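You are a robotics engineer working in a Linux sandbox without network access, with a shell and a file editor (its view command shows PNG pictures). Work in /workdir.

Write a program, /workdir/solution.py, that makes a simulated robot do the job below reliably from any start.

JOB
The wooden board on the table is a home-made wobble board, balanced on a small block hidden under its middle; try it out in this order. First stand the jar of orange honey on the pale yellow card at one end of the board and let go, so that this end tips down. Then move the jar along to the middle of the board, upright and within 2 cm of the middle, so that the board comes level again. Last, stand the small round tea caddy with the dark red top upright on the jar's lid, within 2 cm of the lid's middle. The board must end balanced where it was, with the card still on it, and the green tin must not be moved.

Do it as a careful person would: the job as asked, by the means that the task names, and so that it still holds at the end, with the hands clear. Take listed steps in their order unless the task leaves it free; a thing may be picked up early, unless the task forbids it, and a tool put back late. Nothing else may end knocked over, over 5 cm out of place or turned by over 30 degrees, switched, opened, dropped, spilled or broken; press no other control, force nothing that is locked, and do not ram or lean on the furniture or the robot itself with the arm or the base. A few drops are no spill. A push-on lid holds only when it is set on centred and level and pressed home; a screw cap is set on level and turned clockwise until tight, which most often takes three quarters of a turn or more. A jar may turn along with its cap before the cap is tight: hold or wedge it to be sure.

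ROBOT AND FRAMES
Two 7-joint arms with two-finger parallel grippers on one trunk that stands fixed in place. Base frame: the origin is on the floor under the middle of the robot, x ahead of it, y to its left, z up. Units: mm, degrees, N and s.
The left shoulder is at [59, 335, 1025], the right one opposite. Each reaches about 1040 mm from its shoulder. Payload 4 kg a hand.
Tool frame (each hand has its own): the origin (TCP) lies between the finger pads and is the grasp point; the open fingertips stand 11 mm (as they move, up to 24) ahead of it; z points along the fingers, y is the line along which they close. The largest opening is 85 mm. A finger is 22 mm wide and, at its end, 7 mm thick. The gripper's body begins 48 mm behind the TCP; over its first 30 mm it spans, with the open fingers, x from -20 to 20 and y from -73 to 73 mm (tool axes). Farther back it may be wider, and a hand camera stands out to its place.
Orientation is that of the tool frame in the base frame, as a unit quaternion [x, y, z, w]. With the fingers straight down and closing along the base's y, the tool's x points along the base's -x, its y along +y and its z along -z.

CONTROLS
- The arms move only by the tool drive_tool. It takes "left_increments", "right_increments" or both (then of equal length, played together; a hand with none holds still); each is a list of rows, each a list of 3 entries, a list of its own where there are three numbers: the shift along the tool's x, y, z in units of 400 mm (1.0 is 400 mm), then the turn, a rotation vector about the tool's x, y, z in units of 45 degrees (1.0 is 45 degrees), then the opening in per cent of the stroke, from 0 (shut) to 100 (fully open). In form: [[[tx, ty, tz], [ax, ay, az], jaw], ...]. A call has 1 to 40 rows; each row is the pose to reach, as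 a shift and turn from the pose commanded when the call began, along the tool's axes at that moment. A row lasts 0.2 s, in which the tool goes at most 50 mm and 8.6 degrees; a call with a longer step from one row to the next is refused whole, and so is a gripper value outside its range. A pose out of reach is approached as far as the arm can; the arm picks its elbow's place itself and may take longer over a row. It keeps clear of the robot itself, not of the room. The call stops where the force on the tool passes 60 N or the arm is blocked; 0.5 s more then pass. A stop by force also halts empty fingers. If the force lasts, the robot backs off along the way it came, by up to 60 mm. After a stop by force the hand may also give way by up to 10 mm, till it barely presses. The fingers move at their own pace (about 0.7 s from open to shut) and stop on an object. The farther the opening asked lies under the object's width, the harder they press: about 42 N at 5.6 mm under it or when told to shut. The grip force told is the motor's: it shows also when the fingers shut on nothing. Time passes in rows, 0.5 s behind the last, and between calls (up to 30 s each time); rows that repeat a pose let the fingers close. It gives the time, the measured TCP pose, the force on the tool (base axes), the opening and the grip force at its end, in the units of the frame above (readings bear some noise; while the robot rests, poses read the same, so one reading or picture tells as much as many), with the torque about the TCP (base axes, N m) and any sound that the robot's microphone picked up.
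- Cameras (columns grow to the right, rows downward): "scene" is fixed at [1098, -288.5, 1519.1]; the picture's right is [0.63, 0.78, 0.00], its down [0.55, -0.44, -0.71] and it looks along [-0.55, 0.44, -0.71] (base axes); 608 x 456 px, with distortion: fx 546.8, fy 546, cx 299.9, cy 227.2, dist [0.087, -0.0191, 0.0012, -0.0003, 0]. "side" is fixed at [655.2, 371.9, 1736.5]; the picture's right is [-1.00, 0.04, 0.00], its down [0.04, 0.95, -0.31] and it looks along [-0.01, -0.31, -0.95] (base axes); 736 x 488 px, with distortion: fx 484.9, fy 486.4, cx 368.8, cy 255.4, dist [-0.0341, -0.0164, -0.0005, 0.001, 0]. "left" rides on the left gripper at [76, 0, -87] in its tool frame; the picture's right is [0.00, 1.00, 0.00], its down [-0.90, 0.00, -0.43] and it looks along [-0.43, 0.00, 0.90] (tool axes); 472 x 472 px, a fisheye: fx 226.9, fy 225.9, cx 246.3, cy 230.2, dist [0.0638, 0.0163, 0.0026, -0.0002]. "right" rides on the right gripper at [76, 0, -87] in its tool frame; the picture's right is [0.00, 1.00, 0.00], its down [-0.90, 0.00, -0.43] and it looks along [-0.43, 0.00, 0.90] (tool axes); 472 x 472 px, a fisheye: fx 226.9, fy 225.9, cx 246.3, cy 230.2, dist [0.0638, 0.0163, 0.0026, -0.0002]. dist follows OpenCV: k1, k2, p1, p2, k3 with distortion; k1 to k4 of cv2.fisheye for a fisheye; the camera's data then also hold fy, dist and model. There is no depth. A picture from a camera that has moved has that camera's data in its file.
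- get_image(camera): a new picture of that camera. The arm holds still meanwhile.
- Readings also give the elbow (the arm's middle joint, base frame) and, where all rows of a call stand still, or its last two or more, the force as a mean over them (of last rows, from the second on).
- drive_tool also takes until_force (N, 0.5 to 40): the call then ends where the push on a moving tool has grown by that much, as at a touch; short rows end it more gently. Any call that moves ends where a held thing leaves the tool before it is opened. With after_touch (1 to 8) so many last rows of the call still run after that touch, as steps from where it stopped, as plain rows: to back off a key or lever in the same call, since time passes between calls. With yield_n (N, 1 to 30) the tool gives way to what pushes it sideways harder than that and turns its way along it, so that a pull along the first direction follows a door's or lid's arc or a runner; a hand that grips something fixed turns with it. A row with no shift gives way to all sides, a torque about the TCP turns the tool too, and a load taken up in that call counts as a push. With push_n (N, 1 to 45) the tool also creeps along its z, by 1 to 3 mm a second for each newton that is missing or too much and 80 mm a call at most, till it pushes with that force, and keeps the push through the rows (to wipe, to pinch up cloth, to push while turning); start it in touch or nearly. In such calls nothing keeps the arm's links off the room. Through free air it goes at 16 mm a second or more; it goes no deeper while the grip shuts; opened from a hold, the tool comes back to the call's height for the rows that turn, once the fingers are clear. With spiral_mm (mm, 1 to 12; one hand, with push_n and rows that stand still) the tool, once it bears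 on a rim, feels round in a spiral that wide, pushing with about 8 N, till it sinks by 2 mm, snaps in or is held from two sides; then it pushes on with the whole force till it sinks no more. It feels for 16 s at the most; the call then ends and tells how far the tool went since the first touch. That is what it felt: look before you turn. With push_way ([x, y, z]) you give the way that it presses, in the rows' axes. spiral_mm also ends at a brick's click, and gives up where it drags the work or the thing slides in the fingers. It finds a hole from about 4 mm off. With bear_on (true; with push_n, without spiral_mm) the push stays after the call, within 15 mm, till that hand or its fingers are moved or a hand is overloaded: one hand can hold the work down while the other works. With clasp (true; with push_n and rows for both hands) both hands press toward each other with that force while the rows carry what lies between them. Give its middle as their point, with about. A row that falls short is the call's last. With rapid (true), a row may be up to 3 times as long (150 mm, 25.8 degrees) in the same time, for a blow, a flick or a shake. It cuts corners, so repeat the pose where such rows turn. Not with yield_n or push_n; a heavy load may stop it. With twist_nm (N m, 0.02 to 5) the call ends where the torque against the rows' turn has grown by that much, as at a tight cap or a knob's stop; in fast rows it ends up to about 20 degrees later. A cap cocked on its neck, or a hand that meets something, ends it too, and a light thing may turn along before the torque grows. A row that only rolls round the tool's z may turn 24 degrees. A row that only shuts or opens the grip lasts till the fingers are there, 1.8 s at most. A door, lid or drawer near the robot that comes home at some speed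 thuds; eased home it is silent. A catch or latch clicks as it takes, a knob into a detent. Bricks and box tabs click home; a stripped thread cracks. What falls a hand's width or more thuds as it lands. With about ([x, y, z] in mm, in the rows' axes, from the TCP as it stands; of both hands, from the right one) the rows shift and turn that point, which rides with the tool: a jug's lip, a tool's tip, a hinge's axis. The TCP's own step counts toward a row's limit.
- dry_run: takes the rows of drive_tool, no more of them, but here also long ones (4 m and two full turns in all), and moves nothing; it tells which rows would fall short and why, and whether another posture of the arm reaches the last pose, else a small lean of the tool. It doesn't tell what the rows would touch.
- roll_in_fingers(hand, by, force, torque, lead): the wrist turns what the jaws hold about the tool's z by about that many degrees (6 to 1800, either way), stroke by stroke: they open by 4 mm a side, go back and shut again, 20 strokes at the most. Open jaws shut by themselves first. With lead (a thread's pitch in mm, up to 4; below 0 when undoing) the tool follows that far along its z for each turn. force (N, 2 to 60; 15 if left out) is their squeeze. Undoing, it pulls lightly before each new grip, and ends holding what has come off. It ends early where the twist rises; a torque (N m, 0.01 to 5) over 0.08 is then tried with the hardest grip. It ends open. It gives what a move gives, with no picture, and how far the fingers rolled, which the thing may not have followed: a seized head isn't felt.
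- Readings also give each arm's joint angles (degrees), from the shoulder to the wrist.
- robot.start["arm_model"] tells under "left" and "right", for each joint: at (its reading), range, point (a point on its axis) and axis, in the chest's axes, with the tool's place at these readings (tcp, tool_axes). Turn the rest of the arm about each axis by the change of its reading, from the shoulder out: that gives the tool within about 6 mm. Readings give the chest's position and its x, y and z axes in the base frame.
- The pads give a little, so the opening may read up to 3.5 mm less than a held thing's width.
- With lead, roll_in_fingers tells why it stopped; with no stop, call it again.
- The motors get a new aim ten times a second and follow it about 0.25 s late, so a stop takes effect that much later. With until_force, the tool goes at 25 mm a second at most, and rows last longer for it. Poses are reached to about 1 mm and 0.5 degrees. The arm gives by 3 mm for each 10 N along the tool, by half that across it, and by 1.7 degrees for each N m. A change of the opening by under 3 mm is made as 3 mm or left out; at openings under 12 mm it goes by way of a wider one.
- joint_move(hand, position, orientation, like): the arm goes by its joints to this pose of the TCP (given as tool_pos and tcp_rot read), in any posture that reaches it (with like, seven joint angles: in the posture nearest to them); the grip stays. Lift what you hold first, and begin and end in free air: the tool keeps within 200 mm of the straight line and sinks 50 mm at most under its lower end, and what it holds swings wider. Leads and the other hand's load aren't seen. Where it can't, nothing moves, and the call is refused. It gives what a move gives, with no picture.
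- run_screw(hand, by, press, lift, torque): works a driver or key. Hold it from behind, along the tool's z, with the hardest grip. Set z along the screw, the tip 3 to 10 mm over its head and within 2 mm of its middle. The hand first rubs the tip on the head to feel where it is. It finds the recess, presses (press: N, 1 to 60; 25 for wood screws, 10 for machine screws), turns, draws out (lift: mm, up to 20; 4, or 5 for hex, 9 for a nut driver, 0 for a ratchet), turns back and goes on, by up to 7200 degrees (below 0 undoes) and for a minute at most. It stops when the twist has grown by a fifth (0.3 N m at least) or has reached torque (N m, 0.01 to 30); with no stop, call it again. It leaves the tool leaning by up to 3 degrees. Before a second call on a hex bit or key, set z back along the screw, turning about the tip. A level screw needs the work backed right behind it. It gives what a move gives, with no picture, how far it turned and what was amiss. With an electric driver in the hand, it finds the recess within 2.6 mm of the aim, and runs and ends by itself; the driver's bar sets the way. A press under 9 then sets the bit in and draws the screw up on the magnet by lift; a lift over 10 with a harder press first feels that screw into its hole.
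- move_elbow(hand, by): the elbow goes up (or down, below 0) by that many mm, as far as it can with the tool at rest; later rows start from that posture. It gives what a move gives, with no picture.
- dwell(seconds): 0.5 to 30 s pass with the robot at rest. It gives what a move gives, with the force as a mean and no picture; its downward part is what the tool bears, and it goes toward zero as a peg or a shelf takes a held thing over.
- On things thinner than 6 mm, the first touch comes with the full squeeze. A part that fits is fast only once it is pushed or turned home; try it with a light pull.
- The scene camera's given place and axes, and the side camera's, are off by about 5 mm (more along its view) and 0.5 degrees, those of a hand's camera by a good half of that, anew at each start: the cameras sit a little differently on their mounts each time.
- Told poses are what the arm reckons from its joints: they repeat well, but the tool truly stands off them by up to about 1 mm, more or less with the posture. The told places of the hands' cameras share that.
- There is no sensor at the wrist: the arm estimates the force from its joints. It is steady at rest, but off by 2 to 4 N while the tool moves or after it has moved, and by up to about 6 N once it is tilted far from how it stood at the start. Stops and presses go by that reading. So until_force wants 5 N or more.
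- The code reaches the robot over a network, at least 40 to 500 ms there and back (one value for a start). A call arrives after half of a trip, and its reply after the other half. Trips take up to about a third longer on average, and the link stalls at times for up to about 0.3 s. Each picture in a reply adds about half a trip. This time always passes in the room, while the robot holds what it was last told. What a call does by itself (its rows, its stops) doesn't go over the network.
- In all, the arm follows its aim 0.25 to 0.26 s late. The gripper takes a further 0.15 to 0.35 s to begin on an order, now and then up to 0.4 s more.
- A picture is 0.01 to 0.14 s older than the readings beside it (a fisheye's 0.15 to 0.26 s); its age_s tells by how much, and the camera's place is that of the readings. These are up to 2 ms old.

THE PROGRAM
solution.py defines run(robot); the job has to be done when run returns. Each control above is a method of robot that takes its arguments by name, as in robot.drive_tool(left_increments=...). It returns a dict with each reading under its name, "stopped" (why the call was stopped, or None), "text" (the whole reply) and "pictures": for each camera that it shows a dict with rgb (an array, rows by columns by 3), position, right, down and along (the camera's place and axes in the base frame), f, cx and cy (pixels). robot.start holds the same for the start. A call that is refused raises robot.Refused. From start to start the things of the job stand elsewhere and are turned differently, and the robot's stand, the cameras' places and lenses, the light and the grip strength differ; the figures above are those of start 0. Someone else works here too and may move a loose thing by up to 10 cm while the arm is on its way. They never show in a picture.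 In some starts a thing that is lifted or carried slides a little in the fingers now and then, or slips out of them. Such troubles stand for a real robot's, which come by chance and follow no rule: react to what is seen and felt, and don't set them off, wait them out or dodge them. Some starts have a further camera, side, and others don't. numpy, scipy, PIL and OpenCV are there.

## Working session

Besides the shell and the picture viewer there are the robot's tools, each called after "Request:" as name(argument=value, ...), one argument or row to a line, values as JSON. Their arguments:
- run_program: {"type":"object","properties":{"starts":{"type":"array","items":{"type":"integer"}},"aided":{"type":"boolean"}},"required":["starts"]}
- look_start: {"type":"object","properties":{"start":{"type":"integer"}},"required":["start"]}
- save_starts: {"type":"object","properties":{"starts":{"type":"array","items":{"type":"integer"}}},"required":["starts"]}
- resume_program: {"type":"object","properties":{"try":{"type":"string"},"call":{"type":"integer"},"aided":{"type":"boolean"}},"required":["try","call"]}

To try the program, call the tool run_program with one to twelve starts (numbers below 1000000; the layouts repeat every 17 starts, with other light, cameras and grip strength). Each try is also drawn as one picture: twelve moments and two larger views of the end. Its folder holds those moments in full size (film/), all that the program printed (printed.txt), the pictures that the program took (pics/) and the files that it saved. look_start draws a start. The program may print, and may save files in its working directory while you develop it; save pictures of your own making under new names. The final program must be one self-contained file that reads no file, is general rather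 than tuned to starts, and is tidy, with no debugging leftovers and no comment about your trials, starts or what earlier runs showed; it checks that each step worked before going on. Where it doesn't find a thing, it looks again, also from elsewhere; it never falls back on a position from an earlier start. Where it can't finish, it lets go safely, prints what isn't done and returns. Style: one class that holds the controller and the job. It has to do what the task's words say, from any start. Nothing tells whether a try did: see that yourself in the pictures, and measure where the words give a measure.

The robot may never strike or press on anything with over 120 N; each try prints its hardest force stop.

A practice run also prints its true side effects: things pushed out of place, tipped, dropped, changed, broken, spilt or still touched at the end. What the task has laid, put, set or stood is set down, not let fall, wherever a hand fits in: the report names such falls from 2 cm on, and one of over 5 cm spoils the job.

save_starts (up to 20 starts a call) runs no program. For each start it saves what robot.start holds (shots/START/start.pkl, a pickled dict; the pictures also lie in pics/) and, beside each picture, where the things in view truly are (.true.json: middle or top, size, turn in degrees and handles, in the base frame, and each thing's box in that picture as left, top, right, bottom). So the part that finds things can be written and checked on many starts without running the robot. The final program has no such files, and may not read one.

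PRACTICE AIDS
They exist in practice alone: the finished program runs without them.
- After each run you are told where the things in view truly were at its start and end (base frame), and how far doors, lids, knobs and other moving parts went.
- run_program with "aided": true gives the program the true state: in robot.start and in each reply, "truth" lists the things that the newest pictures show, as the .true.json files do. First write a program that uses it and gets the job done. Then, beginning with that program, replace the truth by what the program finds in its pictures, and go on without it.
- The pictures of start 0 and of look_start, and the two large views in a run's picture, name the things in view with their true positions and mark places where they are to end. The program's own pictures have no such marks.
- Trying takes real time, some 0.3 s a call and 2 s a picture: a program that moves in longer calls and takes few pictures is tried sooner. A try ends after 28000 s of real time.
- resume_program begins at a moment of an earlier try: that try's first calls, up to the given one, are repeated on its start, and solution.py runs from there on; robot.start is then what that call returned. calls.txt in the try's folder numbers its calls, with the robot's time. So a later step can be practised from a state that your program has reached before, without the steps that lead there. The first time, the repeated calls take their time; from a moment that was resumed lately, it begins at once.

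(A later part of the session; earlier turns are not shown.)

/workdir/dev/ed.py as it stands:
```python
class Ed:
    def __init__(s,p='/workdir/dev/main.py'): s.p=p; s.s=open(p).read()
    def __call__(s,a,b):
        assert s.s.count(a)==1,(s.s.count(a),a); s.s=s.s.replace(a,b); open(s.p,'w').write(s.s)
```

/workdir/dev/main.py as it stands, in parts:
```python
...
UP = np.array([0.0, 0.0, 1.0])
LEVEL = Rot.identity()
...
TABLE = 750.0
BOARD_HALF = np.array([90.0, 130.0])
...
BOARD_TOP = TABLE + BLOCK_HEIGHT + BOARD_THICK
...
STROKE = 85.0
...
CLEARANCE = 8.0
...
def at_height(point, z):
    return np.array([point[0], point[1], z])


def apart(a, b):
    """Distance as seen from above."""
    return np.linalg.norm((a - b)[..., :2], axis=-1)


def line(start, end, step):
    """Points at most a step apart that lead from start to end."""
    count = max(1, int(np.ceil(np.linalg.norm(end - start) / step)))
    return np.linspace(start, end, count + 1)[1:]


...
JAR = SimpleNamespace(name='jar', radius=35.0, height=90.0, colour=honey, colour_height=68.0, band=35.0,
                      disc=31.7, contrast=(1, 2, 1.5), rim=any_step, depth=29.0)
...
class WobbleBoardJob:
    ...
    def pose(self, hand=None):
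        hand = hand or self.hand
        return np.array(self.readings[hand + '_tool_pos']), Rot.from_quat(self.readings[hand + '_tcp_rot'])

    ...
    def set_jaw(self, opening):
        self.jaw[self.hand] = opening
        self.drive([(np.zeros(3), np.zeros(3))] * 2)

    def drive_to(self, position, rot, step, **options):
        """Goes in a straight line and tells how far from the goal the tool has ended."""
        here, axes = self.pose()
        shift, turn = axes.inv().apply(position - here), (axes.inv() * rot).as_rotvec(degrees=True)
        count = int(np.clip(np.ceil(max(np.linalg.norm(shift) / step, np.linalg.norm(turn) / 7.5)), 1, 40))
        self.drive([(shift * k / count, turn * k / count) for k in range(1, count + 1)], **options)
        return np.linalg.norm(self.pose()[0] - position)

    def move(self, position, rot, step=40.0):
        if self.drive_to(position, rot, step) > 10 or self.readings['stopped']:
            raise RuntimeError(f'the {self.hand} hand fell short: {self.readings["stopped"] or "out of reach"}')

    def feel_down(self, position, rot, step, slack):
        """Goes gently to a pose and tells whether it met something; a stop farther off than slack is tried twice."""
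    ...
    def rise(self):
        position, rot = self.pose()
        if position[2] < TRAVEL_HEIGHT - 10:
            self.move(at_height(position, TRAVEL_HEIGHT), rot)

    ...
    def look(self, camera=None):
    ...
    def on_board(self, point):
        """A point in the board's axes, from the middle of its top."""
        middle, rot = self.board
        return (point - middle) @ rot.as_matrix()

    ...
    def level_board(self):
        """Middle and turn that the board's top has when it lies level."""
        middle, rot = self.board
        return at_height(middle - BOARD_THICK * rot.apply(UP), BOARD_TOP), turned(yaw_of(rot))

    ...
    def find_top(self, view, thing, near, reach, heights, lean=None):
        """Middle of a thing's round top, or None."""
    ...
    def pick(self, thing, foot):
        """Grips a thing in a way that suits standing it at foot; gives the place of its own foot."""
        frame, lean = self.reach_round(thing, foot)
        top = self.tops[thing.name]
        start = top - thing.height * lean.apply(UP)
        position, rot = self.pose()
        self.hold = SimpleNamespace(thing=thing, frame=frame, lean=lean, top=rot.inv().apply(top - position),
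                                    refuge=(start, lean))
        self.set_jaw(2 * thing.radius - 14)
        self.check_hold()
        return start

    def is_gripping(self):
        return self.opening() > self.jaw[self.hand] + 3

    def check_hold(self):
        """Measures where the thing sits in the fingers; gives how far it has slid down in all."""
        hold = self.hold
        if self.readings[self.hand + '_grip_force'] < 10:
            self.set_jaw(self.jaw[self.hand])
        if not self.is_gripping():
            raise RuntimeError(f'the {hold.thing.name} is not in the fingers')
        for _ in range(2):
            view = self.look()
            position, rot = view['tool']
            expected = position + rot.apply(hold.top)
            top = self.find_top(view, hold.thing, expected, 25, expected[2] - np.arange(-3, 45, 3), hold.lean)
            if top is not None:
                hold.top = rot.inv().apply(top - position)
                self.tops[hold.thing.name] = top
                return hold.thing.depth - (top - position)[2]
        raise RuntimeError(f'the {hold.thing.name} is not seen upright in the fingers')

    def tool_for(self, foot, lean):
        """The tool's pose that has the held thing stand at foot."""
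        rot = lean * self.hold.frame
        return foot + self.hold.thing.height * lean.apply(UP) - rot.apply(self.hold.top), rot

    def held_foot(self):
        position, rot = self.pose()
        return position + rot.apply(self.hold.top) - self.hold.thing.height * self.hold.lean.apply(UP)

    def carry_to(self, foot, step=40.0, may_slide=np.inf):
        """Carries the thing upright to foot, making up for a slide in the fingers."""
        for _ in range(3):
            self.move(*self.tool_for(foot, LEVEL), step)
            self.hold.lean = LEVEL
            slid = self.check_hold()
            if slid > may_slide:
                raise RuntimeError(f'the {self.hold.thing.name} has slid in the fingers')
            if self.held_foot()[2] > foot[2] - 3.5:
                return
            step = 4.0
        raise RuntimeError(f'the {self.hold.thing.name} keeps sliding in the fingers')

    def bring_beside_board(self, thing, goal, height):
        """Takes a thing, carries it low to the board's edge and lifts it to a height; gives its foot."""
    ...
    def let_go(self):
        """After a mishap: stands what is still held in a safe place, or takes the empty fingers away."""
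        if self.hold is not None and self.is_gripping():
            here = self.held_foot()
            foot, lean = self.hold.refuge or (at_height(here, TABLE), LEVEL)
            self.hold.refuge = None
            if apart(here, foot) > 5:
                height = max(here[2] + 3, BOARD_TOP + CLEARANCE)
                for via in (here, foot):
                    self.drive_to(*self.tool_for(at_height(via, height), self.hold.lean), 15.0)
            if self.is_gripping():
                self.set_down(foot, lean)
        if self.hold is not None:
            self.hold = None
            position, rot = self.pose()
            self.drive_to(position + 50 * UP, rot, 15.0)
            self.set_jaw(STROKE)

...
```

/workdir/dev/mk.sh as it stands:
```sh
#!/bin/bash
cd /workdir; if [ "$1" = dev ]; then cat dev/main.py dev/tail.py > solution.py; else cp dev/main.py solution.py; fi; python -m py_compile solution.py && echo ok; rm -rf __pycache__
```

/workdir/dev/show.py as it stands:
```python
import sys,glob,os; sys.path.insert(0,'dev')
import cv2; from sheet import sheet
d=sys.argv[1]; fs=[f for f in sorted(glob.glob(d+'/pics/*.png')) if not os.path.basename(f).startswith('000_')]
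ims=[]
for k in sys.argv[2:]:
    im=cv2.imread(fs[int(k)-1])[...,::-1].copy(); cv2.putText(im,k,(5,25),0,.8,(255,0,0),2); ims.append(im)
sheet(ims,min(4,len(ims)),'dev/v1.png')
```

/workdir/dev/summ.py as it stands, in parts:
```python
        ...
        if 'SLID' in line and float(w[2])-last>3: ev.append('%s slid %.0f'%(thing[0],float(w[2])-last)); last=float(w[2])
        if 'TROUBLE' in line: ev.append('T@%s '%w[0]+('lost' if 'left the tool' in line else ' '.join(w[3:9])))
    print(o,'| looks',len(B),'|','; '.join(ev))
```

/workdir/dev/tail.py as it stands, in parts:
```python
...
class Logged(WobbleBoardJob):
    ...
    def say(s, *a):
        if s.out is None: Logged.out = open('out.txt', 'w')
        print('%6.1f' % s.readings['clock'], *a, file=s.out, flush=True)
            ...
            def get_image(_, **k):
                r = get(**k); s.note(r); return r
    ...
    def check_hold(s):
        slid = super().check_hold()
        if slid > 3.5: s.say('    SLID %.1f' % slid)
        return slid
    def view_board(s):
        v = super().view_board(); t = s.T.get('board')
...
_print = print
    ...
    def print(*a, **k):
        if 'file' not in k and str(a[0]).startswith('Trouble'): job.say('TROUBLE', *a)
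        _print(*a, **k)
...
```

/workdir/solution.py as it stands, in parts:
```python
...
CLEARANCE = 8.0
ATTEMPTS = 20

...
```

```bash
cd /workdir; python - <<'EOF'
import json,glob,numpy as np
from scipy.spatial.transform import Rotation as Rot
np.set_printoptions(precision=0,suppress=True,linewidth=200,sign=' ')
for d in ['runs/011_start46']:
    L=json.load(open(d+'/log.json')); h='left'
    for l in L[-10:]:
        print(l['tag'],np.array(l['st'][h+'_joint angles']),np.array(l['st'][h+'_tool_pos']),Rot.from_quat(l['st'][h+'_tcp_rot']).as_euler('xyz',degrees=True)[1:])
m={}
for d in sorted(glob.glob('runs/01[012]_*')+glob.glob('runs/009_*')):
    L=json.load(open(d+'/log.json'))
    m.setdefault(int(d.split('start')[1])%17,[]).append([round(min(l['st'][h+'_joint angles'][5] for l in L)) for h in('left','right')])
for k in sorted(m): print(k,np.min(m[k],0),end=' ')
EOF
tail -22 runs/011_start46/out.txt | grep -v see | cut -c1-100
```

```text
reach_round [-25.  16.  -3. 114. -28.  26.  49.] [ 546.  456.  960.] [-30.  -4.]
reach_round [-42.  36. -27. 124. -38.  -4.  65.] [ 537.  451.  825.] [-30.  -3.]
reach_round [-46.  45. -33. 125. -32. -14.  64.] [ 539.  449.  778.] [-30.  -4.]
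check_hold [-46.  45. -33. 125. -32. -14.  64.] [ 538.  449.  778.] [-30.  -4.]
check_hold [-45.  44. -32. 125. -33. -14.  64.] [ 538.  451.  785.] [-30.  -4.]
check_hold [ 13.  51. -25.  97. -98. -29.  86.] [ 647.   86.  786.] [-30.  -4.]
check_hold [   5.   41.  -38.   91. -118.  -42.  110.] [ 649.   90.  911.] [-30.  -4.]
stand_caddy [   5.   41.  -38.   91. -118.  -42.  110.] [ 649.   90.  911.] [-30.  -4.]
check_hold [   9.   57.  -41.   58. -121.  -54.  129.] [ 777.   50.  911.] [-30.  -4.]
view_board [  -6.   47.  -55.   76. -126.  -51.  145.] [ 695.   84.  971.] [-28. -21.]
0 [-2  6] 1 [33 -7] 2 [ 0  0] 3 [ 22  16] 4 [ 6 -6] 5 [-3 12] 6 [ 0  7] 7 [ 34 -10] 8 [  4  18] 9 [ 5  2] 10 [-10   2] 11 [ 33   2] 12 [-54  17] 13 [-11   6] 14 [ 2  3] 15 [  3  12] 16 [  1  27]   90.1 l set_jaw [538.2 449.1 777.5] w 50.8 23.3 F [0.5, 1.1, -1.5] 
  91.4 l carry_to [537.6 450.9 784.7] w 50.8 22.9 F [2.2, 1.9, 0.3] 
  94.3 l carry_to [646.7  86.1 785.6] w 50.8 22.7 F [0.7, 0.8, -1.5] 
  95.9 l carry_to [649.4  89.7 910.8] w 50.8 23.0 F [0.1, 1.0, -2.2] 
  97.9 l carry_to [777.3  50.5 910.8] w 50.8 22.4 F [1.7, 1.6, -1.3] 
 101.2 l feel_down [777.5  51.5 896.3] w 50.8 22.7 F [1.8, -0.4, -0.5] stopped in row 12 (left 
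 102.8 l set_jaw [777.5  51.4 896.3] w 85.2 0.1 F [1.9, 0.7, -0.5] 
 104.0 l set_down [777.3  51.8 937.6] w 85.2 0.2 F [-0.5, 1.0, -0.5] 
 104.8 l rise [777.2  51.8 959.3] w 85.2 0.1 F [-0.2, 1.4, -2.3] 
 106.1 l travel [694.7  84.2 970.9] w 85.2 0.1 F [1.3, 0.7, 0.3] 
 106.1 BOARD [780.1  50.1 777.8] [-0.  -0.   0.1] ([780.0, 50.0, 771.0], -180.0, 0)
 106.1 CARD (array([ 38., -54.,  -0.]), 27)
 106.1 NEXT None {'jar': ([778.0, 50.0, 824.0], 0), 'card': ([821.0, -2.0, 778.0], 0), 'caddy': ([77
 108.6 l travel [ 620.5  340.2 1000.4] w 85.2 0.0 F [1.7, 1.5, -0.5] 
```

```bash
cd /workdir/dev; python - <<'EOF'
from ed import Ed
rep=Ed()
rep('''        self.hold = None
        self.searches = 0
''','''        self.hold = None
        self.failed_grips = []
        self.searches = 0
''')
rep('''        if self.drive_to(position, rot, step) > 10 or self.readings['stopped']:
            raise RuntimeError(f'the {self.hand} hand fell short: {self.readings["stopped"] or "out of reach"}')
''','''        short = self.drive_to(position, rot, step)
        if self.readings['stopped']:
            raise RuntimeError(self.readings['stopped'])
        if short > 10:
            self.failed_grips.append((self.hand, rot))
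            raise RuntimeError(f'the {self.hand} hand fell short of its goal')
''')
rep('''            effort += 8 * (hand != self.hand)
''','''            effort += 8 * (hand != self.hand)
            effort += 10 * sum(hand == h and (rot.inv() * r).magnitude() < 0.3 for h, r in self.failed_grips)
''')
rep('''                    return frame, lean
            self.move(top + 35''','''                    return frame, lean
            else:
                self.failed_grips.append((hand, frame))
            self.move(top + 35''')
EOF
sed -i "s/'left the tool' in line/'left the tool' in line/" summ.py; ./mk.sh dev
```

```text
ok
```

Request:
run_program(
  starts=[63,80,97,70,71,72,73,74],
  aided=true,
)

```text
start 63: the program ran to its end; ended at 125 s after 97 calls; force stops 0; side effects: none; picture: runs/021_start63/film.png
truly, at the start (base frame, mm): sealed jar of orchard honey middle [739.0, -212.0, 795.0], turned -100.0 degrees; time card 11 middle [821.0, -2.0, 778.0], turned 22.0 degrees; bread board middle [780.0, 50.0, 771.0], turned 180.0 degrees; caddy of black tea middle [538.0, 451.0, 770.0], turned -45.0 degrees
truly, at the end (base frame, mm): sealed jar of orchard honey middle [780.0, 55.0, 824.0], turned -101.0 degrees; time card 11 middle [822.0, 0.0, 778.0], turned 23.0 degrees; bread board middle [780.0, 51.0, 771.0], turned -179.0 degrees; caddy of black tea middle [781.0, 59.0, 888.0], turned -45.0 degrees; tin of peas middle [876.0, -250.0, 805.0], turned -180.0 degrees
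Done.

start 80: the program ran to its end; ended at 121 s after 101 calls; force stops 0; side effects: none; picture: runs/021_start80/film.png
truly, at the start (base frame, mm): sealed jar of orchard honey middle [739.0, -212.0, 795.0], turned -100.0 degrees; time card 11 middle [821.0, -2.0, 778.0], turned 22.0 degrees; bread board middle [780.0, 50.0, 771.0], turned 180.0 degrees; caddy of black tea middle [538.0, 451.0, 770.0], turned -45.0 degrees; tin of peas middle [876.0, -250.0, 805.0], turned 180.0 degrees
truly, at the end (base frame, mm): sealed jar of orchard honey middle [780.0, 49.0, 824.0], turned -79.0 degrees; time card 11 middle [822.0, -1.0, 778.0], turned 23.0 degrees; bread board middle [780.0, 50.0, 771.0], turned -179.0 degrees; caddy of black tea middle [780.0, 47.0, 889.0], turned -45.0 degrees; tin of peas middle [876.0, -250.0, 805.0], turned 180.0 degrees
Done.

start 97: the program ran to its end; ended at 114 s after 97 calls; force stops 0; side effects: none; picture: runs/021_start97/film.png
truly, at the start (base frame, mm): sealed jar of orchard honey middle [739.0, -212.0, 795.0], turned -100.0 degrees; time card 11 middle [821.0, -2.0, 778.0], turned 22.0 degrees; bread board middle [780.0, 50.0, 771.0], turned 180.0 degrees; caddy of black tea middle [538.0, 451.0, 770.0], turned -45.0 degrees; tin of peas middle [876.0, -250.0, 805.0], turned 180.0 degrees
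truly, at the end (base frame, mm): sealed jar of orchard honey middle [777.0, 53.0, 824.0], turned -100.0 degrees; time card 11 middle [822.0, 0.0, 778.0], turned 24.0 degrees; bread board middle [780.0, 51.0, 771.0], turned -179.0 degrees; caddy of black tea middle [778.0, 55.0, 889.0], turned -46.0 degrees; tin of peas middle [876.0, -250.0, 805.0], turned 180.0 degrees
Done.

start 70: the program ran to its end; ended at 145 s after 118 calls; force stops 0; side effects: none; picture: runs/021_start70/film.png
truly, at the start (base frame, mm): sealed jar of orchard honey middle [695.0, -262.0, 795.0], turned 45.0 degrees; time card 11 middle [798.0, -69.0, 778.0], turned 33.0 degrees; bread board middle [780.0, 0.0, 771.0], turned 180.0 degrees; caddy of black tea middle [777.0, 284.0, 770.0], turned -68.0 degrees
truly, at the end (base frame, mm): sealed jar of orchard honey middle [778.0, 3.0, 823.0], turned 51.0 degrees; time card 11 middle [798.0, -68.0, 778.0], turned 33.0 degrees; bread board middle [780.0, 1.0, 771.0], turned -180.0 degrees; caddy of black tea middle [776.0, 4.0, 888.0], turned -57.0 degrees; tin of peas middle [950.0, -401.0, 805.0], turned -180.0 degrees
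Trouble: stopped in row 4 (left hand): the held thing left the tool; the commanded pose is now the measured one.
Done.

start 71: the program ran to its end; ended at 128 s after 93 calls; force stops 0; side effects: none; picture: runs/021_start71/film.png
truly, at the start (base frame, mm): sealed jar of orchard honey middle [800.0, -233.0, 795.0], turned -14.0 degrees; time card 11 middle [763.0, 64.0, 778.0], turned 65.0 degrees; bread board middle [780.0, 100.0, 771.0], turned 180.0 degrees; caddy of black tea middle [887.0, 294.0, 770.0], turned -135.0 degrees
truly, at the end (base frame, mm): sealed jar of orchard honey middle [781.0, 100.0, 824.0], turned -15.0 degrees; time card 11 middle [763.0, 65.0, 778.0], turned 65.0 degrees; bread board middle [781.0, 101.0, 771.0], turned 179.0 degrees; caddy of black tea middle [779.0, 101.0, 889.0], turned -136.0 degrees
Done.

start 72: the program ran to its end; ended at 127 s after 94 calls; force stops 0; side effects: none; picture: runs/021_start72/film.png
truly, at the start (base frame, mm): sealed jar of orchard honey middle [566.0, -157.0, 795.0], turned 75.0 degrees; time card 11 middle [761.0, -70.0, 778.0], turned 107.0 degrees; bread board middle [780.0, -50.0, 771.0], turned 180.0 degrees; caddy of black tea middle [752.0, 224.0, 770.0], turned 44.0 degrees
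truly, at the end (base frame, mm): sealed jar of orchard honey middle [781.0, -48.0, 824.0], turned 74.0 degrees; time card 11 middle [762.0, -69.0, 778.0], turned 107.0 degrees; bread board middle [781.0, -49.0, 771.0], turned -180.0 degrees; caddy of black tea middle [784.0, -48.0, 889.0], turned 55.0 degrees; tin of peas middle [920.0, -350.0, 805.0], turned 180.0 degrees
Done.

start 73: the program ran to its end; ended at 125 s after 95 calls; force stops 0; side effects: none; picture: runs/021_start73/film.png
truly, at the start (base frame, mm): sealed jar of orchard honey middle [723.0, -288.0, 795.0], turned 177.0 degrees; time card 11 middle [751.0, -104.0, 778.0], turned -173.0 degrees; bread board middle [780.0, -50.0, 771.0], turned 180.0 degrees; caddy of black tea middle [625.0, 157.0, 770.0], turned 50.0 degrees
truly, at the end (base frame, mm): sealed jar of orchard honey middle [782.0, -50.0, 824.0], turned 176.0 degrees; time card 11 middle [751.0, -104.0, 778.0], turned -173.0 degrees; bread board middle [780.0, -50.0, 771.0], turned 180.0 degrees; caddy of black tea middle [783.0, -51.0, 889.0], turned 50.0 degrees; tin of peas middle [950.0, -428.0, 805.0], turned 180.0 degrees
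Done.

start 74: the program ran to its end; ended at 115 s after 98 calls; force stops 0; side effects: none; picture: runs/021_start74/film.png
truly, at the start (base frame, mm): sealed jar of orchard honey middle [673.0, -171.0, 795.0], turned 39.0 degrees; time card 11 middle [780.0, -30.0, 778.0], turned -90.0 degrees; bread board middle [780.0, 50.0, 771.0], turned 180.0 degrees; caddy of black tea middle [720.0, 337.0, 770.0], turned 0.0 degrees
truly, at the end (base frame, mm): sealed jar of orchard honey middle [780.0, 50.0, 823.0], turned 42.0 degrees; time card 11 middle [781.0, -30.0, 778.0], turned -90.0 degrees; bread board middle [780.0, 50.0, 771.0], turned -180.0 degrees; caddy of black tea middle [781.0, 51.0, 888.0], turned 5.0 degrees; tin of peas middle [950.0, -361.0, 805.0], turned 180.0 degrees
Done.
```

```bash
cd /workdir; python dev/summ.py runs/021_*; grep -h UNWIND runs/021_*/out.txt | cut -c1-130; grep -B4 -A8 TROUBLE runs/021_start70/out.txt | cut -c1-130; dev/mk.sh
```

```text
63: card(-9,3) lev 53 | mid 4 lid 4 z888 tilt 0/2 moved 1/2 | looks 4 | 
70: card(3,4) lev 65 | mid 3 lid 2 z888 tilt 0/1 moved 1/1 | looks 5 | c slid 7; T@109.4 lost
71: card(3,4) lev 32 | mid 1 lid 2 z889 tilt 0/0 moved 1/1 | looks 4 | 
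72: card(-12,5) lev 34 | mid 1 lid 3 z889 tilt 0/0 moved 1/1 | looks 4 | 
73: card(-3,0) lev 54 | mid 2 lid 1 z889 tilt 0/0 moved 0/0 | looks 4 | 
74: card(-5,-3) lev 75 | mid 0 lid 1 z888 tilt 0/0 moved 0/1 | looks 4 | c slid 4
80: card(-7,3) lev 52 | mid 1 lid 2 z889 tilt 0/0 moved 0/1 | looks 4 | j slid 9
97: card(-7,1) lev 54 | mid 4 lid 2 z889 tilt 0/2 moved 1/2 | looks 4 | 
 116.2 UNWIND left [12.6, 54.2, -33.2, 55.2, -131.8, -53.7, 135.1] [-2.0, 19.0, -0.6, 99.4, -1.3, 33.4, 2.9] [ 619.6  338.9 1000.6
 107.5 l carry_to [636.2 172.9 792.2] w 51.2 22.0 F [1.0, -1.3, -1.2] 
 107.5     see#39 caddy [646.2 169.1 796.8] err [-0.8 -0.9  1.8] tilt 1 
 107.5     SLID 6.9
 109.4 l carry_to [635.8 173.7 919.2] w 37.7 0.1 F [-0.9, -0.8, -1.0] stopped in row 4 (left h
 109.4 TROUBLE Trouble: stopped in row 4 (left hand): the held thing left the tool; the commanded pose is now the measured one.
 110.9 l let_go [635.4 173.7 969.8] w 37.7 0.0 F [1.8, -0.6, 0.2] 
 112.8 l set_jaw [635.5 174.1 969.2] w 85.3 0.1 F [0.9, 0.2, 0.8] 
 114.4 l travel [697.   38.8 970. ] w 85.3 0.1 F [1.9, -2.5, -0.8] 
 114.4 BOARD [778.5   0.5 779.5] [0.1 0.1 0.3] ([780.0, 1.0, 771.0], -180.0, 0)
 114.4     see#40 jar [773.6   4.9 875.9] err [-4.4  1.9  7.9] tilt 1 
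 114.4 CARD (array([ 18., -68.,  -0.]), 33)
 114.4 NEXT the caddy is not on the jar {'jar': ([778.0, 3.0, 823.0], 1), 'card': ([798.0, -68.0, 778.0], 0), 'caddy': ([618.0, 17
 114.4     grip left [-30.  -20.3]
ok
```

Request:
run_program(
  starts=[401,402,403,404,405,406,407,408,409,410,411,412],
)

```text
start 401: the program ran to its end; ended at 123 s after 94 calls; force stops 0; side effects: none; picture: runs/022_start401/film.png
truly, at the start (base frame, mm): sealed jar of orchard honey middle [647.0, -266.0, 795.0], turned 46.0 degrees; time card 11 middle [796.0, -82.0, 778.0], turned -99.0 degrees; bread board middle [780.0, 0.0, 771.0], turned 180.0 degrees; caddy of black tea middle [544.0, 85.0, 770.0], turned 29.0 degrees
truly, at the end (base frame, mm): sealed jar of orchard honey middle [779.0, 0.0, 823.0], turned 46.0 degrees; time card 11 middle [796.0, -82.0, 778.0], turned -99.0 degrees; bread board middle [780.0, 0.0, 771.0], turned 180.0 degrees; caddy of black tea middle [778.0, -1.0, 888.0], turned 29.0 degrees; tin of peas middle [950.0, -392.0, 805.0], turned 180.0 degrees
Done.

start 402: the program ran to its end; ended at 106 s after 93 calls; force stops 0; side effects: none; picture: runs/022_start402/film.png
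truly, at the start (base frame, mm): sealed jar of orchard honey middle [673.0, -282.0, 795.0], turned -13.0 degrees; time card 11 middle [765.0, -89.0, 778.0], turned 55.0 degrees; bread board middle [780.0, -50.0, 771.0], turned 180.0 degrees; caddy of black tea middle [621.0, -50.0, 770.0], turned 172.0 degrees
truly, at the end (base frame, mm): sealed jar of orchard honey middle [781.0, -48.0, 824.0], turned -14.0 degrees; time card 11 middle [765.0, -88.0, 778.0], turned 54.0 degrees; bread board middle [781.0, -49.0, 771.0], turned 180.0 degrees; caddy of black tea middle [782.0, -47.0, 889.0], turned 172.0 degrees
Done.

start 403: the program ran to its end; ended at 206 s after 177 calls; force stops 0; side effects: none; picture: runs/022_start403/film.png
truly, at the start (base frame, mm): sealed jar of orchard honey middle [739.0, -212.0, 795.0], turned -100.0 degrees; time card 11 middle [821.0, -2.0, 778.0], turned 22.0 degrees; bread board middle [780.0, 50.0, 771.0], turned 180.0 degrees; caddy of black tea middle [538.0, 451.0, 770.0], turned -45.0 degrees; tin of peas middle [876.0, -250.0, 805.0], turned -180.0 degrees
truly, at the end (base frame, mm): sealed jar of orchard honey middle [779.0, 53.0, 824.0], turned -81.0 degrees; time card 11 middle [826.0, 6.0, 778.0], turned 18.0 degrees; bread board middle [781.0, 51.0, 771.0], turned -179.0 degrees; caddy of black tea middle [783.0, 53.0, 889.0], turned -49.0 degrees; tin of peas middle [876.0, -250.0, 805.0], turned -180.0 degrees
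Trouble: the jar has slid in the fingers.
Trouble: the jar has slid in the fingers.
Trouble: the jar has slid in the fingers.
Trouble: stopped in row 6 (left hand): the held thing left the tool; the commanded pose is now the measured one.
Done.

start 404: the program ran to its end; ended at 126 s after 96 calls; force stops 0; side effects: none; picture: runs/022_start404/film.png
truly, at the start (base frame, mm): sealed jar of orchard honey middle [667.0, -383.0, 795.0], turned -97.0 degrees; time card 11 middle [755.0, -130.0, 778.0], turned 74.0 degrees; bread board middle [780.0, -50.0, 771.0], turned 180.0 degrees; caddy of black tea middle [565.0, 151.0, 770.0], turned -98.0 degrees
truly, at the end (base frame, mm): sealed jar of orchard honey middle [778.0, -51.0, 823.0], turned -97.0 degrees; time card 11 middle [755.0, -130.0, 778.0], turned 74.0 degrees; bread board middle [780.0, -50.0, 771.0], turned 180.0 degrees; caddy of black tea middle [777.0, -53.0, 888.0], turned -100.0 degrees; tin of peas middle [1016.0, -350.0, 805.0], turned 180.0 degrees
Done.

start 405: the program ran to its end; ended at 134 s after 95 calls; force stops 0; side effects: none; picture: runs/022_start405/film.png
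truly, at the start (base frame, mm): sealed jar of orchard honey middle [652.0, -262.0, 795.0], turned -100.0 degrees; time card 11 middle [765.0, -75.0, 778.0], turned -58.0 degrees; bread board middle [780.0, -50.0, 771.0], turned 180.0 degrees; caddy of black tea middle [672.0, 335.0, 770.0], turned -97.0 degrees
truly, at the end (base frame, mm): sealed jar of orchard honey middle [779.0, -52.0, 824.0], turned -101.0 degrees; time card 11 middle [765.0, -76.0, 778.0], turned -58.0 degrees; bread board middle [780.0, -51.0, 771.0], turned 180.0 degrees; caddy of black tea middle [778.0, -53.0, 889.0], turned -96.0 degrees; tin of peas middle [913.0, -350.0, 805.0], turned 180.0 degrees
Done.

start 406: the program ran to its end; ended at 126 s after 95 calls; force stops 0; side effects: none; picture: runs/022_start406/film.png
truly, at the start (base frame, mm): sealed jar of orchard honey middle [747.0, -219.0, 795.0], turned -175.0 degrees; time card 11 middle [745.0, -36.0, 778.0], turned 71.0 degrees; bread board middle [780.0, 0.0, 771.0], turned 180.0 degrees; caddy of black tea middle [764.0, 497.0, 770.0], turned -138.0 degrees
truly, at the end (base frame, mm): sealed jar of orchard honey middle [782.0, 3.0, 823.0], turned -174.0 degrees; time card 11 middle [746.0, -35.0, 778.0], turned 71.0 degrees; bread board middle [781.0, 1.0, 771.0], turned 180.0 degrees; caddy of black tea middle [783.0, 5.0, 888.0], turned -138.0 degrees; tin of peas middle [950.0, -191.0, 805.0], turned 180.0 degrees
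Done.

start 407: the program ran to its end; ended at 152 s after 98 calls; force stops 0; side effects: none; picture: runs/022_start407/film.png
truly, at the start (base frame, mm): sealed jar of orchard honey middle [867.0, -350.0, 795.0], turned -11.0 degrees; time card 11 middle [812.0, -26.0, 778.0], turned -91.0 degrees; bread board middle [780.0, 50.0, 771.0], turned 180.0 degrees; caddy of black tea middle [603.0, 534.0, 770.0], turned -155.0 degrees
truly, at the end (base frame, mm): sealed jar of orchard honey middle [779.0, 50.0, 823.0], turned -25.0 degrees; time card 11 middle [812.0, -26.0, 778.0], turned -91.0 degrees; bread board middle [780.0, 50.0, 771.0], turned -180.0 degrees; caddy of black tea middle [778.0, 49.0, 888.0], turned -155.0 degrees; tin of peas middle [950.0, -208.0, 805.0], turned 180.0 degrees
Done.

start 408: the program ran to its end; ended at 1840 s after 1215 calls; force stops 0; side effects: none; picture: runs/022_start408/film.png
truly, at the start (base frame, mm): sealed jar of orchard honey middle [700.0, -153.0, 795.0], turned -130.0 degrees; time card 11 middle [783.0, 0.0, 778.0], turned 137.0 degrees; bread board middle [780.0, 50.0, 771.0], turned 180.0 degrees; caddy of black tea middle [779.0, 402.0, 770.0], turned 130.0 degrees
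truly, at the end (base frame, mm): sealed jar of orchard honey middle [724.0, -161.0, 783.0], turned 166.0 degrees; time card 11 middle [781.0, 12.0, 778.0], turned 137.0 degrees; bread board middle [780.0, 51.0, 771.0], turned -180.0 degrees; caddy of black tea middle [779.0, 402.0, 770.0], turned 130.0 degrees; tin of peas middle [950.0, -312.0, 805.0], turned 180.0 degrees
Trouble: the jar has slid in the fingers.
Trouble: the fingers could not be brought round the jar.
Trouble: the fingers could not be brought round the jar.
Trouble: the fingers could not be brought round the jar.
Trouble: the fingers could not be brought round the jar.
Trouble: the fingers could not be brought round the jar.
Trouble: the fingers could not be brought round the jar.
Trouble: the fingers could not be brought round the jar.
Trouble: the fingers could not be brought round the jar.
Trouble: the fingers could not be brought round the jar.
Trouble: the fingers could not be brought round the jar.
Trouble: the fingers could not be brought round the jar.
Trouble: the fingers could not be brought round the jar.
Trouble: the fingers could not be brought round the jar.
Trouble: the fingers could not be brought round the jar.
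Trouble: the fingers could not be brought round the jar.
Trouble: the fingers could not be brought round the jar.
Trouble: the fingers could not be brought round the jar.
Trouble: the fingers could not be brought round the jar.
Trouble: the fingers could not be brought round the jar.
Not done: the jar has not tipped the board from the card.

start 409: the program ran to its end; ended at 110 s after 101 calls; force stops 0; side effects: none; picture: runs/022_start409/film.png
truly, at the start (base frame, mm): sealed jar of orchard honey middle [586.0, -272.0, 795.0], turned -130.0 degrees; time card 11 middle [772.0, -25.0, 778.0], turned 132.0 degrees; bread board middle [780.0, 0.0, 771.0], turned 180.0 degrees; caddy of black tea middle [533.0, 47.0, 770.0], turned 79.0 degrees
truly, at the end (base frame, mm): sealed jar of orchard honey middle [779.0, 2.0, 824.0], turned -131.0 degrees; time card 11 middle [772.0, -25.0, 778.0], turned 132.0 degrees; bread board middle [780.0, 0.0, 771.0], turned 180.0 degrees; caddy of black tea middle [780.0, 5.0, 889.0], turned 78.0 degrees; tin of peas middle [950.0, -361.0, 805.0], turned 180.0 degrees
Done.

start 410: the program ran to its end; ended at 135 s after 100 calls; force stops 0; side effects: none; picture: runs/022_start410/film.png
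truly, at the start (base frame, mm): sealed jar of orchard honey middle [695.0, -262.0, 795.0], turned 45.0 degrees; time card 11 middle [798.0, -69.0, 778.0], turned 33.0 degrees; bread board middle [780.0, 0.0, 771.0], turned 180.0 degrees; caddy of black tea middle [777.0, 284.0, 770.0], turned -68.0 degrees
truly, at the end (base frame, mm): sealed jar of orchard honey middle [777.0, 1.0, 823.0], turned 50.0 degrees; time card 11 middle [797.0, -68.0, 778.0], turned 34.0 degrees; bread board middle [779.0, 1.0, 771.0], turned -180.0 degrees; caddy of black tea middle [775.0, 6.0, 888.0], turned -64.0 degrees; tin of peas middle [950.0, -401.0, 805.0], turned 180.0 degrees
Done.

start 411: the program ran to its end; ended at 111 s after 94 calls; force stops 0; side effects: none; picture: runs/022_start411/film.png
truly, at the start (base frame, mm): sealed jar of orchard honey middle [800.0, -233.0, 795.0], turned -14.0 degrees; time card 11 middle [763.0, 64.0, 778.0], turned 65.0 degrees; bread board middle [780.0, 100.0, 771.0], turned 180.0 degrees; caddy of black tea middle [887.0, 294.0, 770.0], turned -135.0 degrees
truly, at the end (base frame, mm): sealed jar of orchard honey middle [781.0, 100.0, 823.0], turned -9.0 degrees; time card 11 middle [754.0, 63.0, 778.0], turned 70.0 degrees; bread board middle [780.0, 100.0, 771.0], turned 178.0 degrees; caddy of black tea middle [784.0, 104.0, 888.0], turned -135.0 degrees
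Done.

start 412: the program ran to its end; ended at 144 s after 95 calls; force stops 0; side effects: none; picture: runs/022_start412/film.png
truly, at the start (base frame, mm): sealed jar of orchard honey middle [566.0, -157.0, 795.0], turned 75.0 degrees; time card 11 middle [761.0, -70.0, 778.0], turned 107.0 degrees; bread board middle [780.0, -50.0, 771.0], turned -180.0 degrees; caddy of black tea middle [752.0, 224.0, 770.0], turned 44.0 degrees
truly, at the end (base frame, mm): sealed jar of orchard honey middle [781.0, -47.0, 824.0], turned 74.0 degrees; time card 11 middle [762.0, -68.0, 778.0], turned 107.0 degrees; bread board middle [781.0, -48.0, 771.0], turned 180.0 degrees; caddy of black tea middle [780.0, -45.0, 889.0], turned 50.0 degrees; tin of peas middle [920.0, -350.0, 805.0], turned -180.0 degrees
Done.
```

```bash
cd /workdir; python - <<'EOF'
import glob,json,os,numpy as np
np.set_printoptions(precision=0,suppress=True)
fs=[f for f in sorted(glob.glob('runs/022_start408/pics/*.json'),key=lambda f:int(os.path.basename(f).split('_')[0])) if not os.path.basename(f).startswith('000_')]
for k,f in enumerate(fs[6:24],7):
    p=json.load(open(f)); print(k,os.path.basename(f)[:-5],np.array(p['position']),end='; ')
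EOF
sed -i "s/sorted(glob.glob(d+'\/pics\/\*.png'))/sorted(glob.glob(d+'\/pics\/*.png'),key=lambda f:int(os.path.basename(f).split('_')[0]))/; s/sheet(ims,min(4,len(ims)),'dev\/v1.png')/sheet(ims,min(4,len(ims)),'dev\/v1.png',.7)/" dev/show.py; python dev/show.py runs/022_start408 13 14 15 16 17 18 19 20; dev/mk.sh dev; sed -i 's/^ATTEMPTS = 20/ATTEMPTS = 1/' solution.py
```

```text
7 014_left [ 720.   83. 1082.]; 8 019_right [ 724. -143. 1073.]; 9 021_right [ 719. -146.  989.]; 10 024_right [ 720. -146.  924.]; 11 026_right [ 720. -146.  924.]; 12 028_right [ 720. -147.  932.]; 13 031_right [ 763. -122.  932.]; 14 033_right [ 763. -121.  961.]; 15 036_right [ 769. -102.  960.]; 16 038_right [775. -86. 963.]; 17 047_right [ 725.   20. 1081.]; 18 049_right [ 769.  -88. 1073.]; 19 053_scene [ 880.  567. 1616.]; 20 054_right [ 747. -180. 1113.]; 21 055_left [ 747.  181. 1111.]; 22 056_side [ 613. -115. 1750.]; 23 061_right [ 744. -114. 1073.]; 24 065_scene [ 880.  567. 1616.]; ok
```

View /workdir/dev/v1.png

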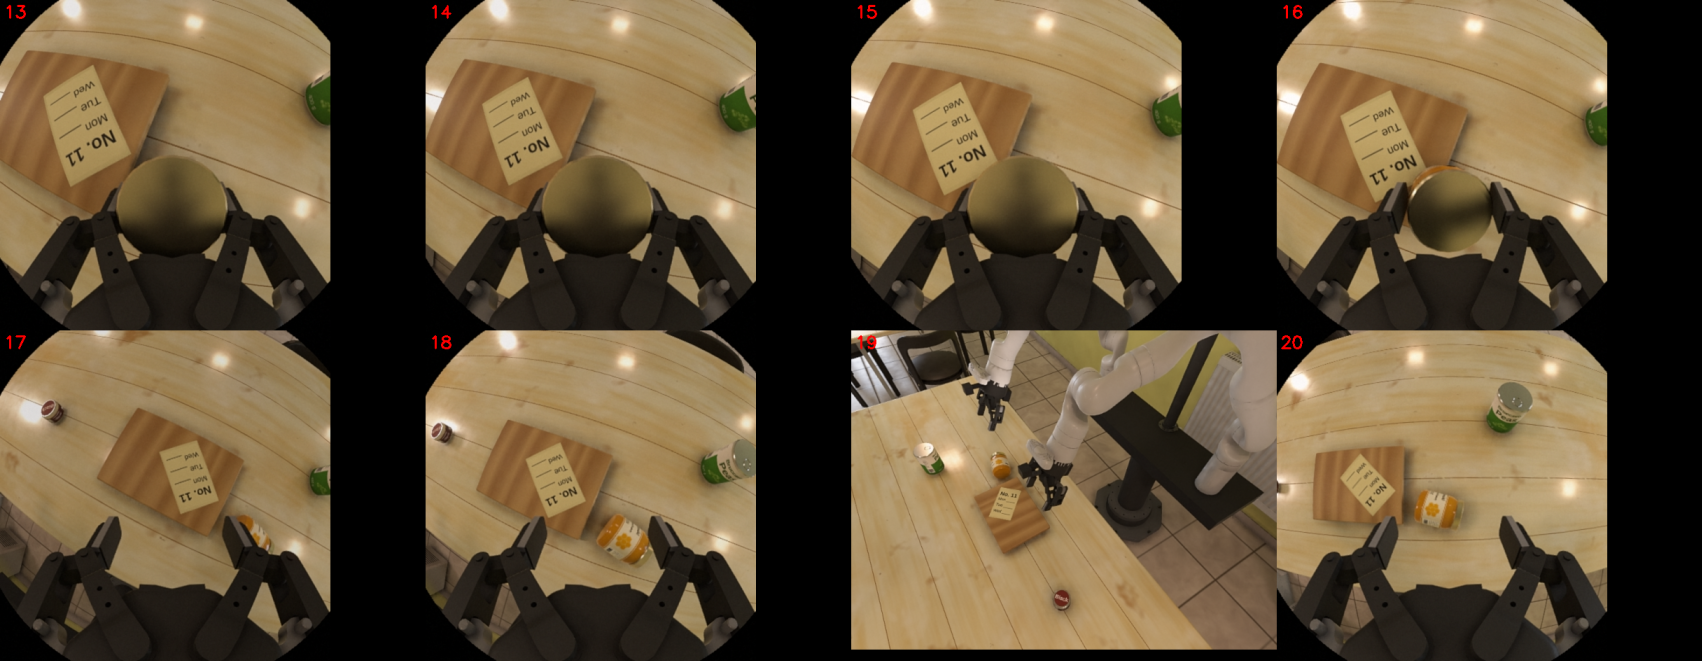

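Request:
run_program(
  starts=[408],
  aided=true,
)

```text
start 408: the program ran to its end; ended at 70 s after 41 calls; force stops 0; side effects: none; picture: runs/023_start408/film.png
truly, at the start (base frame, mm): sealed jar of orchard honey middle [700.0, -153.0, 795.0], turned -130.0 degrees; time card 11 middle [783.0, 0.0, 778.0], turned 137.0 degrees; bread board middle [780.0, 50.0, 771.0], turned 180.0 degrees; caddy of black tea middle [779.0, 402.0, 770.0], turned 130.0 degrees
truly, at the end (base frame, mm): sealed jar of orchard honey middle [743.0, -125.0, 795.0], turned -116.0 degrees; time card 11 middle [777.0, 21.0, 778.0], turned 134.0 degrees; bread board middle [780.0, 50.0, 771.0], turned -180.0 degrees; caddy of black tea middle [779.0, 402.0, 770.0], turned 130.0 degrees; tin of peas middle [950.0, -312.0, 805.0], turned 180.0 degrees
Trouble: the jar has slid in the fingers.
Not done: the jar has not tipped the board from the card.
```

```bash
cd /workdir; grep -B9 -A8 TROUBLE runs/023_start408/out.txt | cut -c1-140
```

```text
  41.1 r carry_to [ 741.1 -127.7  817.6] w 68.3 20.9 F [-1.0, 0.9, -2.4] 
  41.1     see#13 jar [ 742.4 -128.2  847.5] err [-0.6 -1.2  0.5] tilt 1 
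  43.1 r carry_to [ 741.7 -129.6  847.3] w 68.3 21.1 F [-1.6, 0.3, -2.7] 
  43.1     see#14 jar [ 743.9 -130.   877.4] err [ 0.9 -1.   0.4] tilt 0 
  45.1 r carry_to [ 747.5 -110.6  845.4] w 68.3 21.4 F [-1.9, 0.6, -2.4] 
  45.1     see#15 jar [ 748.6 -111.2  874.5] err [-0.4 -1.2  0.5] tilt 0 
  47.4 r carry_to [753.6 -92.5 849.7] w 69.2 15.2 F [-1.7, -0.9, 3.3] 
  47.4     see#16 jar [750.6 -95.8 851.9] err [-0.4 -6.8 -1.1] tilt 10 
  47.4     SLID 26.7
  47.4 TROUBLE Trouble: the jar has slid in the fingers.
  50.3 r let_go [752.9 -92.9 870.5] w 64.4 20.7 F [-1.5, 0.4, -4.1] 
  52.0 r let_go [ 745.8 -125.9  873.5] w 64.4 20.6 F [-0.6, 2.2, -2.7] 
  56.9 r feel_down [ 746.6 -126.3  843. ] w 64.4 20.6 F [-0.5, 1.4, -0.4] stopped in row 19 (right
  58.7 r feel_down [ 746.5 -125.8  842.3] w 64.4 20.3 F [-0.4, 1.4, -1.2] stopped in row 5 (right 
  60.4 r set_jaw [ 746.3 -125.9  842.8] w 85.1 0.0 F [-0.5, 1.2, 0.2] 
  61.9 r set_down [ 746.4 -125.7  902. ] w 85.1 0.1 F [0.0, 1.4, -0.6] 
  63.3 r rise [ 745.4 -126.   959.1] w 85.1 0.0 F [0.5, 1.0, 1.2] 
  65.0 r travel [702.2   7.7 971.1] w 85.1 0.1 F [-0.2, 0.3, -0.3] 
```

```bash
cd /workdir; sed -n 26,42p runs/022_start408/calls.txt | tr '\n' ';'; ls runs/022_start408/film | head -3; cat > solution.py <<'EOF'
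def run(robot):
    s = robot.start
    print({k: v for k, v in s.items() if k.startswith('right') and k[6:] in ('tool_pos', 'force', 'gripper_width', 'grip_force')}, s.get('stopped'))
    r = robot.get_image(camera='right')
    print([(o['centre'], o['tilt']) for o in r.get('truth', []) if 'jar' in o['name'] or 'board' in o['name']], r.get('right_gripper_width'))
    robot.get_image(camera='scene')
EOF
```

```text
26 43.0 s drive_tool;27 43.4 s get_image;28 45.0 s drive_tool;29 45.5 s get_image;30 47.2 s drive_tool;31 47.6 s get_image;32 49.4 s drive_tool;33 51.0 s drive_tool;34 52.7 s drive_tool;35 54.4 s drive_tool;36 55.7 s drive_tool;37 57.5 s drive_tool;38 57.9 s get_image;39 60.9 s drive_tool;40 61.3 s get_image;41 64.1 s drive_tool;42 66.1 s drive_tool;00_0s.png
01_697s.png
02_936s.png
```

Request:
resume_program(
  try="022_start408",
  call=30,
  aided=true,
)

```text
start 408: the program ran to its end; ended at 49 s after 2 calls; force stops 0; side effects: jar honey is still touched; picture: runs/024_start408/film.png
truly, at the start (base frame, mm): sealed jar of orchard honey middle [700.0, -153.0, 795.0], turned -130.0 degrees; time card 11 middle [783.0, 0.0, 778.0], turned 137.0 degrees; bread board middle [780.0, 50.0, 771.0], turned 180.0 degrees; caddy of black tea middle [779.0, 402.0, 770.0], turned 130.0 degrees
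truly, at the end (base frame, mm): sealed jar of orchard honey middle [750.0, -89.0, 808.0], turned -120.0 degrees; time card 11 middle [781.0, 11.0, 775.0], turned 137.0 degrees; bread board middle [780.0, 50.0, 772.0], turned -180.0 degrees; caddy of black tea middle [779.0, 402.0, 770.0], turned 130.0 degrees; tin of peas middle [950.0, -312.0, 805.0], turned 180.0 degrees
{'right_tool_pos': [755.1, -92.6, 848.7], 'right_force': [1.3, 0.6, 0.9], 'right_gripper_width': 69.7, 'right_grip_force': 15.8} None
[([750.0, -89.0, 808.0], 11), ([780.0, 50.0, 772.0], 7)] None
```

Request:
resume_program(
  try="022_start408",
  call=32,
  aided=true,
)

```text
start 408: the program ran to its end; ended at 51 s after 2 calls; force stops 0; side effects: jar honey is still touched; picture: runs/025_start408/film.png
truly, at the start (base frame, mm): sealed jar of orchard honey middle [700.0, -153.0, 795.0], turned -130.0 degrees; time card 11 middle [783.0, 0.0, 778.0], turned 137.0 degrees; bread board middle [780.0, 50.0, 771.0], turned 180.0 degrees; caddy of black tea middle [779.0, 402.0, 770.0], turned 130.0 degrees
truly, at the end (base frame, mm): sealed jar of orchard honey middle [751.0, -91.0, 826.0], turned -120.0 degrees; time card 11 middle [781.0, 13.0, 778.0], turned 137.0 degrees; bread board middle [780.0, 51.0, 771.0], turned -180.0 degrees; caddy of black tea middle [779.0, 402.0, 770.0], turned 130.0 degrees; tin of peas middle [950.0, -312.0, 805.0], turned 180.0 degrees
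{'right_tool_pos': [754.5, -92.3, 870.9], 'right_force': [-0.3, 1.2, -3.2], 'right_gripper_width': 65.1, 'right_grip_force': 17.2} None
[([750.0, -91.0, 826.0], 5), ([780.0, 51.0, 771.0], 0)] None
```

```bash
cd /workdir/dev; cp main.py main_v2.py; python - <<'EOF'
from ed import Ed
rep=Ed(); s=rep.s
i=s.index("    def check_hold(self):"); j=s.index("    def tool_for(self")
rep(s[i:j],'''    def see_held(self):
        """Measures where the thing sits between the fingers; tells whether it was seen."""
        hold = self.hold
        for _ in range(2):
            view = self.look()
            position, rot = view['tool']
            expected = position + rot.apply(hold.top)
            top = self.find_top(view, hold.thing, expected, 25, expected[2] - np.arange(-3, 45, 3), hold.lean)
            if top is not None:
                hold.top = rot.inv().apply(top - position)
                self.tops[hold.thing.name] = top
                return True
        return False

    def slide(self):
        """How far the thing has slid down in the fingers in all."""
        return self.hold.thing.depth - self.pose()[1].apply(self.hold.top)[2]

    def check_hold(self):
        if self.readings[self.hand + '_grip_force'] < 10:
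            self.set_jaw(self.jaw[self.hand])
        if not self.is_gripping():
            raise RuntimeError(f'the {self.hold.thing.name} is not in the fingers')
        if not self.see_held():
            raise RuntimeError(f'the {self.hold.thing.name} is not seen upright in the fingers')

    def grip_deeper(self):
        """Runs the barely open fingers down a thing that has slipped onto the board's edge; they keep it up."""
        thing, shut = self.hold.thing, self.jaw[self.hand]
        self.set_jaw(2 * thing.radius + 5)
        self.see_held()
        position, rot = self.pose()
        top = position + rot.apply(self.hold.top)
        self.feel_down(top - (thing.depth - 4) * UP, rot, 4.0, 4.0)
        self.hold.top = rot.inv().apply(top - self.pose()[0])
        self.set_jaw(shut)
        self.see_held()

''')
rep('''            slid = self.check_hold()
            if slid > may_slide:''','''            self.check_hold()
            if self.slide() > may_slide:''')
rep('''            here = self.held_foot()
            foot, lean = self.hold.refuge or (at_height(here, TABLE), LEVEL)
            self.hold.refuge = None
            if apart(here, foot) > 5:
                height = max(here[2] + 3, BOARD_TOP + CLEARANCE)
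                for via in (here, foot):
                    self.drive_to(*self.tool_for(at_height(via, height), self.hold.lean), 15.0)
''','''            foot, lean = self.hold.refuge or (at_height(self.held_foot(), TABLE), LEVEL)
            self.hold.refuge = None
            if apart(self.held_foot(), foot) > 8:
                if self.slide() > 18 and self.held_foot()[2] < BOARD_TOP:
                    self.grip_deeper()
                here = self.held_foot()
                height = max(here[2] + 3, BOARD_TOP + 2 * CLEARANCE)
                for via in (here, foot):
                    self.drive_to(*self.tool_for(at_height(via, height), self.hold.lean), 8.0)
''')
rep=Ed('/workdir/dev/tail.py')
rep('''        slid = super().check_hold()
        if slid > 3.5: s.say('    SLID %.1f' % slid)
        return slid
''','''        super().check_hold()
        if s.slide() > 3.5: s.say('    SLID %.1f' % s.slide())
''')
EOF
cat > inject2.py <<'EOF'

class Faulty(Logged):
    todo = [-26, -18, -10, -4, 3]
    def stand_jar(s, spot, board):
        if not s.todo: raise SystemExit
        inside = s.todo.pop(0)
        middle, rot = s.level_board(); goal = middle + rot.apply(spot)
        start = s.bring_beside_board(JAR, goal, BOARD_TOP + CLEARANCE)
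        path = line(start, goal + CLEARANCE * UP, 1.0)
        depth = np.min(BOARD_HALF - np.abs(s.on_board(path)[:, :2]), 1)
        foot = path[np.argmax(depth >= inside)]
        s.carry_to(foot, 10.0)
        z = [0, 0, 0]; jaw = 100 * s.jaw[s.hand] / STROKE
        s.readings = s.robot.drive_tool(**{s.hand + '_increments': [[z, z, 100 * 74 / 85], [z, z, jaw], [z, z, jaw]]})
        try: s.check_hold(); t = 'slid %.0f' % s.slide()
        except RuntimeError as e: t = str(e)[-25:]
        _print(inside, np.round(s.on_board(foot)[:2]), 'F%.0f' % s.readings[s.hand + '_grip_force'], t, 'tilt', s.T['jar']['tilt'], end=' -> ')
        s.let_go(); s.rise(); s.look()
        _print(s.T['jar']['tilt'], 'board', np.array(s.T['board']['centre'][:2]), s.T['board']['yaw'])
        if s.T['jar']['tilt'] > 40: raise SystemExit
def run(robot):
    try: Faulty(robot).run()
    except SystemExit: pass
EOF
./mk.sh dev; cat inject2.py >> ../solution.py
```

```text
ok
```

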